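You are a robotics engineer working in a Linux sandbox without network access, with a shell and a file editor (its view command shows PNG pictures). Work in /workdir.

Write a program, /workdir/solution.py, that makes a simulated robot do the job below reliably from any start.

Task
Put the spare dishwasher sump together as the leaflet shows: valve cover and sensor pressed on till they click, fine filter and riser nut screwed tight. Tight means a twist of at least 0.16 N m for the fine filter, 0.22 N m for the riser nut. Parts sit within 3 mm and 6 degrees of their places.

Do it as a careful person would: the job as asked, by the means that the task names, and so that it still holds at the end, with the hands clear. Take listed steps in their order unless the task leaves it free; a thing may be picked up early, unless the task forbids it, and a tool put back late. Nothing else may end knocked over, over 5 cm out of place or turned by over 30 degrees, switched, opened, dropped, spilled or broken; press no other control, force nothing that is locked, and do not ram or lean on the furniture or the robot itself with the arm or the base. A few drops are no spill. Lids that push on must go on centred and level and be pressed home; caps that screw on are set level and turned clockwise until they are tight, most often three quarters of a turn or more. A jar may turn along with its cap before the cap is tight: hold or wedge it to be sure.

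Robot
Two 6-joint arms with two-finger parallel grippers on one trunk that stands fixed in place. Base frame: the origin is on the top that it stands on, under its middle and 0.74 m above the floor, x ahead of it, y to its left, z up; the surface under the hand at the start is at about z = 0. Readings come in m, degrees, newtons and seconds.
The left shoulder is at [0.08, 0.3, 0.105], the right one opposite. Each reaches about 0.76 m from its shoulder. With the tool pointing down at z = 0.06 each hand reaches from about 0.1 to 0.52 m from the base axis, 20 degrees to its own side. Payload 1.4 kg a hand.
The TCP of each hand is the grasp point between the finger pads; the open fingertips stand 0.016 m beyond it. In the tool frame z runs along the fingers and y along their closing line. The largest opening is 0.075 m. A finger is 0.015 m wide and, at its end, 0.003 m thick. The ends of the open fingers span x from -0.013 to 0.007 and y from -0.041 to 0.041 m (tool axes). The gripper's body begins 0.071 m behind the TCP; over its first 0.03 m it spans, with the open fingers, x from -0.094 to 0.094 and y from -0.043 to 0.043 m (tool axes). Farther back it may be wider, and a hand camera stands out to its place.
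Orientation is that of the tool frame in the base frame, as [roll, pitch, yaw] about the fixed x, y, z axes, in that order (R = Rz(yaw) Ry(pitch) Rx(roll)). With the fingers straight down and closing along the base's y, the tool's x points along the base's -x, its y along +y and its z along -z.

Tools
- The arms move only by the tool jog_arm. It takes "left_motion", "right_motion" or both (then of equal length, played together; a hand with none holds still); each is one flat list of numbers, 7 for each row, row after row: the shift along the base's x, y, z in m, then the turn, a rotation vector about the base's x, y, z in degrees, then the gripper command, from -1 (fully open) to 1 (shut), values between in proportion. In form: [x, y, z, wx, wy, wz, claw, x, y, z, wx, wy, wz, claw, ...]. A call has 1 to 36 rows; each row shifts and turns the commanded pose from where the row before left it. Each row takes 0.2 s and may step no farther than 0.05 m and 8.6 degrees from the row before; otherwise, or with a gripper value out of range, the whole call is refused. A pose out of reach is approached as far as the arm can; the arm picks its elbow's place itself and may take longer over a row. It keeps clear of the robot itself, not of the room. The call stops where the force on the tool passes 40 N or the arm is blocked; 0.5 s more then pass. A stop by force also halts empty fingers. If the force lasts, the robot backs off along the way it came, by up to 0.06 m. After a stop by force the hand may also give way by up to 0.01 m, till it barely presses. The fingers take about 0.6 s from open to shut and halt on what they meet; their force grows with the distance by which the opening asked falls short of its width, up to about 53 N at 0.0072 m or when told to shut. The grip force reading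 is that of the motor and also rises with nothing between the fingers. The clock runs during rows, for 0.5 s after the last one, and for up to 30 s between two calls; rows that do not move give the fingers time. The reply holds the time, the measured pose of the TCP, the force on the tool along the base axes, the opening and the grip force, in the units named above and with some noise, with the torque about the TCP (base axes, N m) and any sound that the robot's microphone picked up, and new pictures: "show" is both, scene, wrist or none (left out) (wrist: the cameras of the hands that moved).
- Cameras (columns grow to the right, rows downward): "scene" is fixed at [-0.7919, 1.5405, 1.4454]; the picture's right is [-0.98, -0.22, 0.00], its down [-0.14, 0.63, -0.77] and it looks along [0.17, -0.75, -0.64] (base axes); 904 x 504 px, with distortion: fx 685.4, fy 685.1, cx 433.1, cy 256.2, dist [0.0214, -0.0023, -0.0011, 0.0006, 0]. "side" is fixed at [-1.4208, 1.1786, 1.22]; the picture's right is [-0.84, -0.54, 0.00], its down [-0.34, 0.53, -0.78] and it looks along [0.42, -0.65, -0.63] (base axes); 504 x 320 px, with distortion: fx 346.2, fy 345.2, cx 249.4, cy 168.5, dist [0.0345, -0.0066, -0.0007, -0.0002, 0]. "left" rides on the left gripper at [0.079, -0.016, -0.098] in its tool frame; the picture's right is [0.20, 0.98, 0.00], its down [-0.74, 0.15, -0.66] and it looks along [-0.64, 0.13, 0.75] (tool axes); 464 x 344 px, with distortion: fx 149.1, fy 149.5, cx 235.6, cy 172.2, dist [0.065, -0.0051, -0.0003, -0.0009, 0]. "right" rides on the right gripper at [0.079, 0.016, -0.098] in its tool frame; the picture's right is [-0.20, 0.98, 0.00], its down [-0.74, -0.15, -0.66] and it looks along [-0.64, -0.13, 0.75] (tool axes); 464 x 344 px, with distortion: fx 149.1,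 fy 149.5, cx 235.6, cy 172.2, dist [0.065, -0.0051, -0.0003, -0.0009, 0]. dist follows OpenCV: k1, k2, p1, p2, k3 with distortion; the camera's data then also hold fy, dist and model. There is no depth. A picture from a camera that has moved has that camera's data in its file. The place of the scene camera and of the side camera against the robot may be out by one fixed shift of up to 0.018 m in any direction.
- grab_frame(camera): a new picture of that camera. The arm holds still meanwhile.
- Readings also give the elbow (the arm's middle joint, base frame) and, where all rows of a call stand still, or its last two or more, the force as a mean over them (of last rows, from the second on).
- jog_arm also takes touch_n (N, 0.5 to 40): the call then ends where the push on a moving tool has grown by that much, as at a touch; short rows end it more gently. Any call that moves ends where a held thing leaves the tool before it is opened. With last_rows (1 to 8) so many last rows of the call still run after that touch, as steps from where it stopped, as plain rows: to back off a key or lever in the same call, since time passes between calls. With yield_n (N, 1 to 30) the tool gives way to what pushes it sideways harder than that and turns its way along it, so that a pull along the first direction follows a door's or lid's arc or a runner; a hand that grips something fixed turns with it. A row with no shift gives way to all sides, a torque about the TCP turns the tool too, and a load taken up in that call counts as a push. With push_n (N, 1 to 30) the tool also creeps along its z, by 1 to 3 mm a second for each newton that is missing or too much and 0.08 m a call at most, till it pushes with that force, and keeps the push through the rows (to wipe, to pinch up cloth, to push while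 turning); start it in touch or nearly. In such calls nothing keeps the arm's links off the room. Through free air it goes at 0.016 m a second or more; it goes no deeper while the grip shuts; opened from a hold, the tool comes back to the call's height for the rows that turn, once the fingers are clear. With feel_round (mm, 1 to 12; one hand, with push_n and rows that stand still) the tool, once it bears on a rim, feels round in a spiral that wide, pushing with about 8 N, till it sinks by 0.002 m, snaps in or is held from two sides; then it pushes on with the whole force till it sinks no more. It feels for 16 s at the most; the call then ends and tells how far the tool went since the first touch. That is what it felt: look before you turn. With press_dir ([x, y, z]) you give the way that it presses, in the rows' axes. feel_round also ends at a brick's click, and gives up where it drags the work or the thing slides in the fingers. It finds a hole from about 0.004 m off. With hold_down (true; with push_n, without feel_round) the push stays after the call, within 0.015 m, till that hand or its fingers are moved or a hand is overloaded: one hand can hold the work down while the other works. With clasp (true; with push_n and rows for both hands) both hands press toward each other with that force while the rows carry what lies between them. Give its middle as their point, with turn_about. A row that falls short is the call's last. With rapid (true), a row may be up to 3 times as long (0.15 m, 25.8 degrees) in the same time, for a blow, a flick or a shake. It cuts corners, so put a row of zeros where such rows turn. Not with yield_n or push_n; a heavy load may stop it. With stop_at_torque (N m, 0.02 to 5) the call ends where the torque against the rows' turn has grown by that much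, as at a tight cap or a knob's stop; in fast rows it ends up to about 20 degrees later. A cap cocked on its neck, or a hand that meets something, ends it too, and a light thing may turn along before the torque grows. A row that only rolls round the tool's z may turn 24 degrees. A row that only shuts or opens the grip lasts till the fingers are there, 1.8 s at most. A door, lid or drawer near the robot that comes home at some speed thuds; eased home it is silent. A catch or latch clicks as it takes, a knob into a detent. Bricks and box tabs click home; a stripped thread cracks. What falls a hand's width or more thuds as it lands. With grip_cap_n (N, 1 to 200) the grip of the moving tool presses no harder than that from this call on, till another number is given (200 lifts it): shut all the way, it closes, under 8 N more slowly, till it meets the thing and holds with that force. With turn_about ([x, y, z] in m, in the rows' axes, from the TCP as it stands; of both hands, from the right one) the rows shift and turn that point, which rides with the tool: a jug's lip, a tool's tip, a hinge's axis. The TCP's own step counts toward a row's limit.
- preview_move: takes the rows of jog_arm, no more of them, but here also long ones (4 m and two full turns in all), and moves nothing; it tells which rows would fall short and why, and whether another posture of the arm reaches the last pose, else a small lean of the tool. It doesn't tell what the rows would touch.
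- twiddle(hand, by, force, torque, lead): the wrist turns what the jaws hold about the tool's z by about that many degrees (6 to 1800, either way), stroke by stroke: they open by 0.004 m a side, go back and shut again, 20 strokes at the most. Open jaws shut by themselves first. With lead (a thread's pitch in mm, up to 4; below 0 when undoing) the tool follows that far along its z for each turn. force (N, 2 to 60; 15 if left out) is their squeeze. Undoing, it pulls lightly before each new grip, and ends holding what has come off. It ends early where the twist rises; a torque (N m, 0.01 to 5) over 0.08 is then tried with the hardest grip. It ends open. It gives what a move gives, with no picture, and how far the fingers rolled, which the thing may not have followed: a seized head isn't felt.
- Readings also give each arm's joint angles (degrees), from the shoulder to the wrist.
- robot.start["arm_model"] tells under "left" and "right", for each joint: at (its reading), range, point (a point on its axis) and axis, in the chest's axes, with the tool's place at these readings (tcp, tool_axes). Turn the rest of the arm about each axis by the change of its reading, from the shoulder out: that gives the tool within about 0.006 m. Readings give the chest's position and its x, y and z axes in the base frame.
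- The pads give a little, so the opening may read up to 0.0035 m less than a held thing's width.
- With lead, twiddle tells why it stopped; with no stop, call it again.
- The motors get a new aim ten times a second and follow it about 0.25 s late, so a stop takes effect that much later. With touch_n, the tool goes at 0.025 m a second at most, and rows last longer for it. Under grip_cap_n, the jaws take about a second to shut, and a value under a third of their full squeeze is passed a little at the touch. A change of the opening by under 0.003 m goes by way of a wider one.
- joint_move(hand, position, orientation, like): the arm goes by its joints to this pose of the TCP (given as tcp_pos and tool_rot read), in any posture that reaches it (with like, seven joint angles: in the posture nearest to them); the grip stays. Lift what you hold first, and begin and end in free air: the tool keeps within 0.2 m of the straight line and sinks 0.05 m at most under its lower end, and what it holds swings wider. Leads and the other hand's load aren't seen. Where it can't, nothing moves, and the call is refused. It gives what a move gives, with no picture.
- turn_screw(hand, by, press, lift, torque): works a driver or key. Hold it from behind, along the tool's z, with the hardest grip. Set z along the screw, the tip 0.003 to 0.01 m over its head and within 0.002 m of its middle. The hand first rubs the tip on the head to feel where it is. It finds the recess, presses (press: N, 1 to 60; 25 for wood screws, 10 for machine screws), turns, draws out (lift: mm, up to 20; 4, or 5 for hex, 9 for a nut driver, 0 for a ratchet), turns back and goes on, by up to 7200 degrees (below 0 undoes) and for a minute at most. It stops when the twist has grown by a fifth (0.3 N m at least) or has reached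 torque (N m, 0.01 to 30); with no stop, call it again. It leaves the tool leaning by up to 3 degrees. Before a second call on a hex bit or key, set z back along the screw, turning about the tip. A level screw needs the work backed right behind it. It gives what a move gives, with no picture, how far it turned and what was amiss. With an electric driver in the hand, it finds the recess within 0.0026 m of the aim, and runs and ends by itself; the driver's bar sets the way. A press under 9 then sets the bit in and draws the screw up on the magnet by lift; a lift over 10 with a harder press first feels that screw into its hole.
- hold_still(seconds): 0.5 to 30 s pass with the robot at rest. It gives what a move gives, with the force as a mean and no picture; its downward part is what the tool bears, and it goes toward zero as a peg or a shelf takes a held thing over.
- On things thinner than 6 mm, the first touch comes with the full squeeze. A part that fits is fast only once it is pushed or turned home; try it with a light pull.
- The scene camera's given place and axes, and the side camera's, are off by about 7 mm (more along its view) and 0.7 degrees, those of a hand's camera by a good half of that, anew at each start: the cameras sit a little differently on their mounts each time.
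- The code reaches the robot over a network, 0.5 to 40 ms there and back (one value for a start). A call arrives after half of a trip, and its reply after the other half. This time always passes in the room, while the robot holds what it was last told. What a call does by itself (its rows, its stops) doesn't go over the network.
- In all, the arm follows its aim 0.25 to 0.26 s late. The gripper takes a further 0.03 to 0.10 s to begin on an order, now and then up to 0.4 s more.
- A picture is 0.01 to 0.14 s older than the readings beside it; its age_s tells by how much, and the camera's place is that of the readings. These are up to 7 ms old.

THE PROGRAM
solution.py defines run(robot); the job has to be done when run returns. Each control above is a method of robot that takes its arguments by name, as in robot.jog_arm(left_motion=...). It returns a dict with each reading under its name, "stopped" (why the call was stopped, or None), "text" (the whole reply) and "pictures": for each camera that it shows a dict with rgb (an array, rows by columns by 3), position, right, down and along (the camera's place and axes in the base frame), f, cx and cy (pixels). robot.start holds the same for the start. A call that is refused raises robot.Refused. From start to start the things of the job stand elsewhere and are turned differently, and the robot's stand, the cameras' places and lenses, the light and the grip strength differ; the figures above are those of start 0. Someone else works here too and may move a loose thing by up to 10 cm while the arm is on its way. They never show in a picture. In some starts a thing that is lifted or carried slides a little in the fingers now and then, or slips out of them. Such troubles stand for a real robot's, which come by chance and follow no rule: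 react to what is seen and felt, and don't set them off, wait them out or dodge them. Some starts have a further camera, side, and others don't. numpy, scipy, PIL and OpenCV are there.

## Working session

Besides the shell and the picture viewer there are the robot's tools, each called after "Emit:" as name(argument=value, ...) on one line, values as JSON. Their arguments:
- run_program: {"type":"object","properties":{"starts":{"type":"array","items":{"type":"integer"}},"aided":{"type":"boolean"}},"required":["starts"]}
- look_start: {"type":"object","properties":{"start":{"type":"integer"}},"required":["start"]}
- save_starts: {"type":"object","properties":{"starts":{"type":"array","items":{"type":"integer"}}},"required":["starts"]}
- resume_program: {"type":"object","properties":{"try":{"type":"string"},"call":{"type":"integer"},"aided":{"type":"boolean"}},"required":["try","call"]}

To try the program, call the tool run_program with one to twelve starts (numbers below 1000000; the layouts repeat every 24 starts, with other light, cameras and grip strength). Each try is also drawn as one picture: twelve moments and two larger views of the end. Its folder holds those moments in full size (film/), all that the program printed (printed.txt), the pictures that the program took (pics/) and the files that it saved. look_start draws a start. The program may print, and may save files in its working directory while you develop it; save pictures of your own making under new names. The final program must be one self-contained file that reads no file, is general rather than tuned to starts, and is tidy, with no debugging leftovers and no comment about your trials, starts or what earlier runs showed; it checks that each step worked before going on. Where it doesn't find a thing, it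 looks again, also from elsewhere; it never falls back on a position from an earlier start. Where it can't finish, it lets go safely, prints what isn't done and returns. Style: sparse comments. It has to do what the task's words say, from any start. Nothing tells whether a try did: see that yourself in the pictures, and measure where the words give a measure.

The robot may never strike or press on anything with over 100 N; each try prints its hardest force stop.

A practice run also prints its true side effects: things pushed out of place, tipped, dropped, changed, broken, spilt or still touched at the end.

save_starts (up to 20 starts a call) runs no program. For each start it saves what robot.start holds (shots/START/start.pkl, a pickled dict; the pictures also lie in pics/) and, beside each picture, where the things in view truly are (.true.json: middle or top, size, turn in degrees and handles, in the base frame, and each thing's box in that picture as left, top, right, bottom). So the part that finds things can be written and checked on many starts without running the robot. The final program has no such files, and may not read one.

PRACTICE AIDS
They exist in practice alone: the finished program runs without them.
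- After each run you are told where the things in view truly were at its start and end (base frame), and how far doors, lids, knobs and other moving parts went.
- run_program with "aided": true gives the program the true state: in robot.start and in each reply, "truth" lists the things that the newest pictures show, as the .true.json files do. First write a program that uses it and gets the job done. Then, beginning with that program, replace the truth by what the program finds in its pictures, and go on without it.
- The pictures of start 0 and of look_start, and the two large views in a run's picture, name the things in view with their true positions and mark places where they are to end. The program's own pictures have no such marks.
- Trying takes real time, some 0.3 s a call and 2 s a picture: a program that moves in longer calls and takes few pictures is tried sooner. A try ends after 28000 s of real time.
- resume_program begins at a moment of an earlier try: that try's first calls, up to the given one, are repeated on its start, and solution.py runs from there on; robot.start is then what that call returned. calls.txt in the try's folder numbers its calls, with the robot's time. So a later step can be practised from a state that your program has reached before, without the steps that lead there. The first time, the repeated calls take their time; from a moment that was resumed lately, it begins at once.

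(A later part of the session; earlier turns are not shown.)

```bash
cd /workdir && wc -l src/*.py && cat build.py ed.py n.sh exp_common.py exp_ins.py exp12.py
```

```text
  103 src/00_base.py
  116 src/10_linkage.py
  170 src/15_shapes.py
   80 src/17_parts.py
   92 src/20_view.py
   91 src/30_calibrate.py
   91 src/35_fit.py
   90 src/36_find.py
  194 src/40_robot.py
  120 src/50_scene.py
  138 src/60_handling.py
  105 src/70_job.py
 1390 total
"""python3 build.py [exp.py]: concatenates src/*.py (+ an experiment) into lib.py / solution.py"""
import glob,sys
def text(): return '\n\n\n'.join(open(f).read().strip('\n') for f in sorted(glob.glob('/workdir/src/*.py')))+'\n'
def lib():
    open('/workdir/lib.py','w').write(text())
if __name__=='__main__':
    lib(); t=text()
    for f in sys.argv[1:]: t+='\n\n'+open(f).read()
    open('/workdir/solution.py','w').write(t)
def sub(f,*pairs):
    f='/workdir/src/'+f if '/' not in f else f; s=open(f).read()
    for a,b in zip(pairs[::2],pairs[1::2]):
        assert s.count(a)==1,(f,a,s.count(a)); s=s.replace(a,b)
    open(f,'w').write(s)
#!/bin/bash
# n.sh [run] : notes of a run (default: last)
r=${1:-$(ls runs | tail -1)}; sed "s/'size': \[[^]]*\], //; s/'centre': //; s/np.float64//g; s/  */ /g" runs/$r/notes.txt | cut -c1-${W:-220}
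import pickle,io,os,traceback,time
np.set_printoptions(precision=1,suppress=True,linewidth=170)
SPY=[None]
def note(*a):
    s=SPY[0]; line=' '.join([str(s.base+len(s.log)-1)]+[('%.4g'%x if isinstance(x,float) else str(x)) for x in a]); s.notes.append(line)
class Spy:
    """records every call and reply"""
    def __init__(s,robot): s._r=robot; s.start=robot.start; s.Refused=robot.Refused; s.log=[robot.start]; s.calls=[None]; s.notes=[]; s.base=0; SPY[0]=s
    def __getattr__(s,name):
        def call(**k):
            r=getattr(s._r,name)(**k); s.log.append(r); s.calls.append((name,k)); return r
        return call
    def save(s):
        pickle.dump(s.log,open('log.pkl','wb')); pickle.dump(s.calls,open('calls.pkl','wb')); open('base.txt','w').write(str(s.base)); open('notes.txt','w').write('\n'.join(s.notes)+'\n')
def keep(S):
    d=dict(S.__dict__); d['views']=[]; d['reply']=None; n=SPY[0].base+len(SPY[0].log)-1
    d['arms']=[a.__dict__ for a in S.arms]; d['parts']=[{k:v for k,v in p.__dict__.items() if k in ('pose','done')} for p in S.parts]; d.pop('plate')
    for k in ('walls','cloths'): d[k]=[h.__dict__ for h in d[k]]
    d['trays']=list(S.trays.values()); d.pop('furniture'); d.pop('robot')
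    pickle.dump(d,open('state_%d.pkl'%n,'wb')); note('KEEP')
def back(cls,robot,path):
    d=pickle.load(open(path,'rb')); S=cls.__new__(cls); S.__dict__.update(d); S.robot=robot
    def make(c,x): o=c.__new__(c); o.__dict__.update(x); return o
    S.arms=[make(Arm,x) for x in d['arms']]; S.parts=parts(); S.plate=S.parts[4]
    for p,x in zip(S.parts,d['parts']): p.__dict__.update(x)
    S.walls,S.cloths=[[make(Heap,x) for x in d[k]] for k in ('walls','cloths')]; S.trays={t:T for (p,t),T in zip(TRAYS,d['trays'])}
    S.furniture=[drum(45,(0,900))]+[Solid((20,100),(-105,105),(0,8)).at(frame(a.foot*[0,1,0])) for a in S.arms]
    if robot is not None:
        robot.base=int(path.split('_')[-1][:-4]); S.reply=robot.start
        for a in S.arms: a.note(robot.start)
    return S
def sound(S): return S.reply.get('heard')

def tru(S,name):
    for t in S.reply.get('truth',[]):
        if t['name']==name: return {k:t[k] for k in t if k in ('centre','top','tilt','turn','size')}
def extra(S): return [l for l in S.reply['text'].split('\n') if not l.startswith(('left_','right_','t:','chest','truth'))][:6]
def fetch(S,part):
    for k in range(4):
        pick,put,final=S.plan(part); arm=pick.arm
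        if S.pick(part,pick):
            S.inspect(arm,part,S.snap(arm))
            if final: keep(S); return put
            S.claim(arm,arm.reach(frame(UP*HOVER)@put.hand,put.q)[0]); S.inspect(arm,part,S.snap(arm)); hand=put.hand@inv(put.hold)@inv(arm.held)
            stop=S.glide(arm,frame(-UP*0.002)@hand,touch_n=7); note('setdown',stop,1000*offset(hand,arm.pose)); S.release(arm,part); S.rise(arm,HOVER); S.snap(arm); note(tru(S,part.name),1000*part.middle)
def run(robot):
    robot=Spy(robot); S=back(Job,robot,'/workdir/runs/020_start24/state_217.pkl'); seal,ball,sensor,cover,plate,nut,mesh,strainer=S.parts; S.heard=''; part=nut
    def T(name): return [(t['centre'],t['yaw'],t['tilt']) for t in S.reply['truth'] if t['name']==name]
    try:
        arc=S.arc(part); arm=arc[0].arm; hands=np.array([frame(UP*0.005)@w.hand for w in arc]); Q=arm.solve(hands,np.array([w.q for w in arc]))[0]
        arm.opening=part.width+PLAY; S.claim(arm,arm.reach(frame(UP*0.025)@hands[0],Q[0])[0]); S.glide(arm,hands[0])
        for k in range(10):
            S.settle(arm,hands[0]); S.squeeze(arm,60); w=arm.width
            rows=arm.rows(Q,0.2,30); rows[:,2]-=0.002/len(rows)
            stop=S.jog({arm:rows},stop_at_torque=0.3); y=deg(wrap(hand_yaw(arm.pose)-hand_yaw(hands[0]))); tq=arm.torque.copy()
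            S.snap(arm); note(k,w,round(y,1),1000*(arm.pose[:3,3]-hands[0][:3,3]),arm.force,(100*tq).round(),(100*arm.torque).round(),stop and stop[:90],S.heard,T(part.name),T('spare sump unit')[0][1])
            S.spread(arm,part.width+PLAY)
            if stop and abs(y)<15: break
            i=int(np.argmin(np.abs(Q-arm.q).max(1))); S.follow(arm,Q[i::-1])
        S.rise(arm,0.03); S.sight(arm,part); keep(S)
    except Exception: print(traceback.format_exc())
    finally: robot.save()
```

```bash
cd /workdir && cat src/70_job.py src/60_handling.py
```

```text
class Job(Handler):
    """Puts the parts in their places and makes them fast."""

    def sight(self, arm, part):
        """Looks at the part in the hand or in its place, and tells where the sump is as this hand sees it."""
        views = self.snap(arm)
        screens = [solid for p in self.parts if p.pose is not None for solid in p.shape.at(p.pose)]
        if arm.held is not None:
            self.inspect(arm, part, views)
            screens += part.shape.at(arm.pose @ arm.held)
        seen = fit(SUMP, self.sump, views, ON_TABLE, (4, 2, 1.5), screens)
        note('sump', round(seen.share, 2), 1000 * offset(self.sump, seen.pose), tru(self, part.name))
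        if seen.share < 0.3:
            raise Trouble("the sump is not where it was")
        if arm.held is None:
            self.place(part, views, seen.pose)
        return seen.pose

    def place(self, part, views, sump):
        """Sets how high and how level the part sits at its place."""
        home, screens = sump @ part.home, self.screens(part.middle, part)
        fits = [fit(part.shape, frame(UP * z) @ home, views, [0.0007, 0.0007, 0.002] + [0.015 + 4 * z] * 3, (4, 2, 1.5), screens)
                for z in np.arange(0, part.entry - part.home[2, 3], 0.003)[:11]]
        seen = max(fits, key=lambda seen: seen.share - 5 * seen.pose[2, 3])
        note('place', part.name, round(seen.share, 2), 1000 * offset(home, seen.pose))
        if seen.share < 0.45:
            raise Trouble(f"the {part.name} is not at its place")
        part.pose = self.sump @ inv(sump) @ seen.pose

    def peck(self, arm, rim):
        """Dips the held part at this pose on a rim, and round it, till it goes in."""
        hand = rim @ inv(arm.held)
        self.glide(arm, frame(UP * 0.004) @ hand)
        self.settle(arm, frame(UP * 0.004) @ hand)
        depth = offset(arm.pose, hand)[2] - 0.005
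        moves = np.outer([0.4 * depth, 0.75 * depth, depth], np.eye(6)[2])
        spiral = [0.0003 * np.sqrt(k) * np.array([np.cos(2.4 * k), np.sin(2.4 * k), 0, 0, 0, 0]) for k in range(60)]
        for here, there in zip(spiral, spiral[1:]):
            self.wiggle(arm, moves)
            miss = offset(arm.pose @ arm.held, rim)
            note('peck', 1000 * miss, arm.force)
            if miss[2] > 0.0025:
                return
            aside = 0.7 * (miss + here) * [1, 1, 0, 1, 1, 1] + there - here
            moves = aside + np.outer([0.006, 0.01, 0.01, 0.006, 0.003, 0], np.eye(6)[2])
        raise Trouble("a part does not go in")

    def put_in(self, part, way):
        arm, goal = way.arm, inv(self.sump) @ way.hand @ inv(way.hold)

        def at(height, sump):
            return sump @ frame(UP * (height - goal[2, 3])) @ goal

        self.claim(arm, arm.reach(at(part.entry + 0.008, self.sump) @ inv(arm.held), way.q)[0])
        sump = self.sight(arm, part)
        for rim in part.rims:
            self.peck(arm, at(rim, sump))
            self.sight(arm, part)
        hand = sump @ goal @ inv(arm.held)
        draw = (sump @ goal)[:3, :3] @ part.draw * [1, 1, 0]
        if not part.clicks:
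            self.settle(arm, frame(UP * 0.007 - 0.4 * draw) @ hand)
            stop = self.glide(arm, frame(-UP * 0.001 - 0.4 * draw) @ hand, touch_n=7)
            note('in', stop and stop[:50], 1000 * offset(hand, arm.pose), arm.force)
        if draw.any():
            self.glide(arm, frame(-UP * 0.0005 + draw) @ hand)
            note('draw', 1000 * offset(hand, arm.pose), arm.force)
        self.release(arm, part)
        self.rise(arm, 0.03)
        self.sight(arm, part)
        return arm

    def press(self, part, force):
        """Presses the part home with the fingertips."""
        ring = part is self.parts[0]
        homes, width = part.spins(self.sump @ part.home), 0.024 if ring else part.width / 3
        tips, rise = hand_pose(UP * (part.shape.height + TIP)), part.pose[2, 3] - homes[0, 2, 3] + 0.008 + 0.005 * ring
        askew = 20 * ring * np.abs(homes[:, :3, 0] @ part.pose[:3, 2])
        way = min(self.ways(part, homes, tips[None], rise, askew, width), key=lambda way: way.cost)
        arm, above = way.arm, frame(UP * rise) @ way.hand
        if way.cost == np.inf:
            raise Trouble(f"no hand can press the {part.name}")
        arm.opening = width
        self.claim(arm, arm.reach(above, way.q)[0])
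        self.settle(arm, above)
        self.glide(arm, way.hand, 0.03, touch_n=7)
        if force:
            self.jog({arm: arm.still(5)}, push_n=force)
        note('press', 1000 * offset(way.hand, arm.pose), arm.force, self.heard)
        self.glide(arm, frame(UP * 0.025) @ above)
        self.sight(arm, part)

    def arc(self, part):
        """The arm, and the longest clockwise row of postures, that can turn the part in its place."""
        holds = np.array([flat((0, 0, 0), -yaw) for yaw in rad(np.arange(0, 360, 10))]) @ part.holds([0])[0]
        ways, runs = self.ways(part, (self.sump @ part.home)[None], holds), []
        for ring in (ways[:len(holds)], ways[len(holds):]):
            for first in range(len(ring)):
                run = []
                for way in (ring + ring)[first:first + 13]:
                    if way.cost > 3 or run and np.abs(way.q - run[-1].q).max() > 0.6:
                        break
                    run.append(way)
                runs.append(run)
        return max(runs, key=lambda run: len(run) - sum(way.cost for way in run) / 4)
Way = namedtuple("Way", "cost arm hold hand q")
HOVER, PLAY = 0.032, 0.012
RIGHTING = np.array([-57, -54, -51, 51, 54, 57])


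class Handler(Scene):
    """Plans grasps and moves parts about."""

    def ways(self, part, poses, holds, lift=HOVER, extra=0.0, width=None):
        """For each arm and hold, the easiest way to have the part in one of these poses."""
        hands = poses[:, None] @ holds
        solids = nearby([s for s in self.obstacles(part) if s not in self.cloths], poses[0, :3, 3], 0.3)
        ways = []
        for arm in self.arms:
            q, found = arm.solve(hands)
            found &= arm.slack(q) > rad(3)
            cost = np.full(found.shape, np.inf)
            if found.any():
                above, reached = arm.reach(frame(UP * lift) @ hands[found], q[found])
                both, width = np.array([q[found], above]), width or part.width + PLAY
                gaps, soft = self.gaps(arm, both, solids, width).min(0), self.gaps(arm, q[found], self.cloths, width)
                lean = norm(offset(arm.true(above), hands[found])[:, 3:], axis=1)
                strain = np.exp(-arm.slack(q[found]) / 0.1) + 8 * lean + 2 * (1 + hands[found][:, 2, 2])
                crowding = 0.05 * (np.exp(-gaps / 0.005) + np.exp(-np.maximum(soft, -0.012) / 0.008)).sum(1)
                cost[found] = np.where(reached & (gaps.min(1) > 0.0003) & (lean < 0.25), strain + crowding, np.inf)
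            cost += np.reshape(extra, (-1, 1))
            ways += [Way(cost[i, j], arm, holds[j], hands[i, j], q[i, j]) for j, i in enumerate(cost.argmin(0))]
        return ways

    def homeward(self, part):
        """The holds with which the part can be put in its place, and the ways to do so."""
        holds = part.holds(range(-35, 36, 7) if isinstance(part.shape, Ball) else [0])
        homes = part.spins(self.sump @ part.home) @ part.drop
        return holds, self.ways(part, homes, holds, part.entry + 0.008 - homes[0, 2, 3])

    def clearings(self, part):
        """Level spots with room for the part and a hand, the handiest for both arms first."""
        if part is self.plate:
            return [pose[:3, 3] + UP * 0.014 for pose in self.trays.values() if pose is not None][::-1]
        points = lattice((0.12, -0.5), (0.42, 0.5), 0.02, 0.007).reshape(-1, 3)
        standing = [solid for solid in self.obstacles(part) if isinstance(solid, Heap) or solid.top > 0.005]
        room = gap(standing, points) - part.shape.radius
        reach = np.max([norm(points - arm.foot, axis=1) for arm in self.arms], 0)
        merit = np.minimum(room, 0.04) - 0.5 * np.maximum(reach - 0.37, 0) - 0.02 * norm(points - part.middle, axis=1)
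        spots = []
        for i in np.argsort(-merit):
            if room[i] > 0.015 and len(spots) < 8 and all(norm(points[i] - spot) > 0.04 for spot in spots):
                spots.append(np.r_[points[i, :2], self.floor(points[i])])
        return spots

    def stopover(self, part, rest, tilts, onward):
        """Ways to pick the part and to set it down, resting thus, where the onward step is easy."""
        holds, options = part.holds(tilts), []
        picks = self.ways(part, part.spins(part.pose), holds)
        leans = range(-18, 19, 3) if abs(part.tilt - rest) > 40 else [0]
        for spot in self.clearings(part) if min(pick.cost for pick in picks) < np.inf else []:
            poses, extra = [], []
            for yaw, tilt in product(rad(range(0, 360, 15)), {rest, -rest}):
                if yaw == 0 or part.folds <= 2 or rest == LYING:
                    cost = onward(part.laid(spot, yaw, tilt))
                poses += [part.laid(spot, yaw, tilt + lean) for lean in leans]
                extra += [cost + 0.3 * abs(lean) for lean in leans]
            pair = cheapest(picks, self.ways(part, np.array(poses), holds, extra=extra))
            options += [pair] * bool(price(pair) < np.inf)
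            if len(options) > 2:
                break
        return min(options, key=price, default=None)

    def plan(self, part):
        """Ways to pick the part and to put it down, and whether that is at its place or a stopover."""
        holds, homes = self.homeward(part)

        def direct(pose):
            return cheapest(self.ways(part, part.spins(pose), holds), homes)

        def righting(pose):
            return min(way.cost for way in self.ways(part, part.spins(pose), part.holds(RIGHTING)))

        if part.tilt < 40:
            if price(direct(part.pose)) < np.inf:
                return *direct(part.pose), True
            pair = self.stopover(part, UPRIGHT, range(-35, 36, 7), lambda pose: price(direct(pose)))
        elif part.tilt < 140:
            pair = (self.stopover(part, UPRIGHT, RIGHTING, lambda pose: price(direct(pose)))
                    or self.stopover(part, LYING, np.r_[-126:-53:12, 54:127:12], righting))
        else:
            pair = self.stopover(part, LYING, RIGHTING + 90 * np.sign(RIGHTING), righting)
        if pair is None:
            raise Trouble(f"no hand can move the {part.name} from where it lies")
        return *pair, False

    def pick(self, part, way):
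        arm = way.arm
        part.pose = way.hand @ inv(way.hold)
        arm.opening = min(OPEN, part.width + PLAY)
        self.claim(arm, arm.reach(frame(UP * HOVER) @ way.hand, way.q)[0])
        seen = fit(part.shape, part.pose, self.snap(arm), [0.004, 0.004, 0.0003, 0.002, 0.002, 0.03],
                   (6, 3, 1.5), self.screens(part.middle, part))
        note('hover', part.name, round(seen.share, 2), 1000 * offset(part.pose, seen.pose))
        if seen.share < 0.35:
            self.find(part, part.middle)
            return False
        hand = seen.pose @ inv(part.pose) @ way.hand
        part.pose = seen.pose
        self.glide(arm, frame(UP * 0.014) @ hand)
        self.settle(arm, frame(UP * 0.014) @ hand)
        stop = self.glide(arm, hand, touch_n=7)
        note('down', stop, 1000 * offset(arm.pose, hand))
        self.settle(arm, hand)
        self.squeeze(arm, part.squeeze)
        note('grip', arm.width, self.reply[arm.side + '_grip_force'], 1000 * offset(arm.pose, hand))
        held = inv(arm.pose) @ part.pose
        held[1, 3] -= (held @ part.grip)[1, 3]
        self.take(arm, part, held)
        self.rise(arm, HOVER)
        return True

    def take(self, arm, part, held):
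        part.pose, arm.held = None, held
        arm.load = np.c_[carry(held, part.shape.skin), 0 * part.shape.skin[:, 0]]

    def inspect(self, arm, part, views):
        seen = fit(part.shape, arm.pose @ arm.held, views, [0.0015, 0.001, 0.001, 0.04, 0.06, 0.03], (4, 2, 1.5),
                   about=arm.pose @ frame(UP * (TIP - part.depth)))
        note('inhand', round(seen.share, 2), 1000 * offset(arm.held, inv(arm.pose) @ seen.pose), arm.width)
        self.take(arm, part, inv(arm.pose) @ seen.pose)

    def release(self, arm, part):
        part.pose, arm.held, arm.load = arm.pose @ arm.held, None, None
        self.spread(arm, arm.width + 0.009)


def price(pair):
    return pair[0].cost + pair[1].cost


def cheapest(picks, puts):
    return min(zip(picks, puts), key=price)
```

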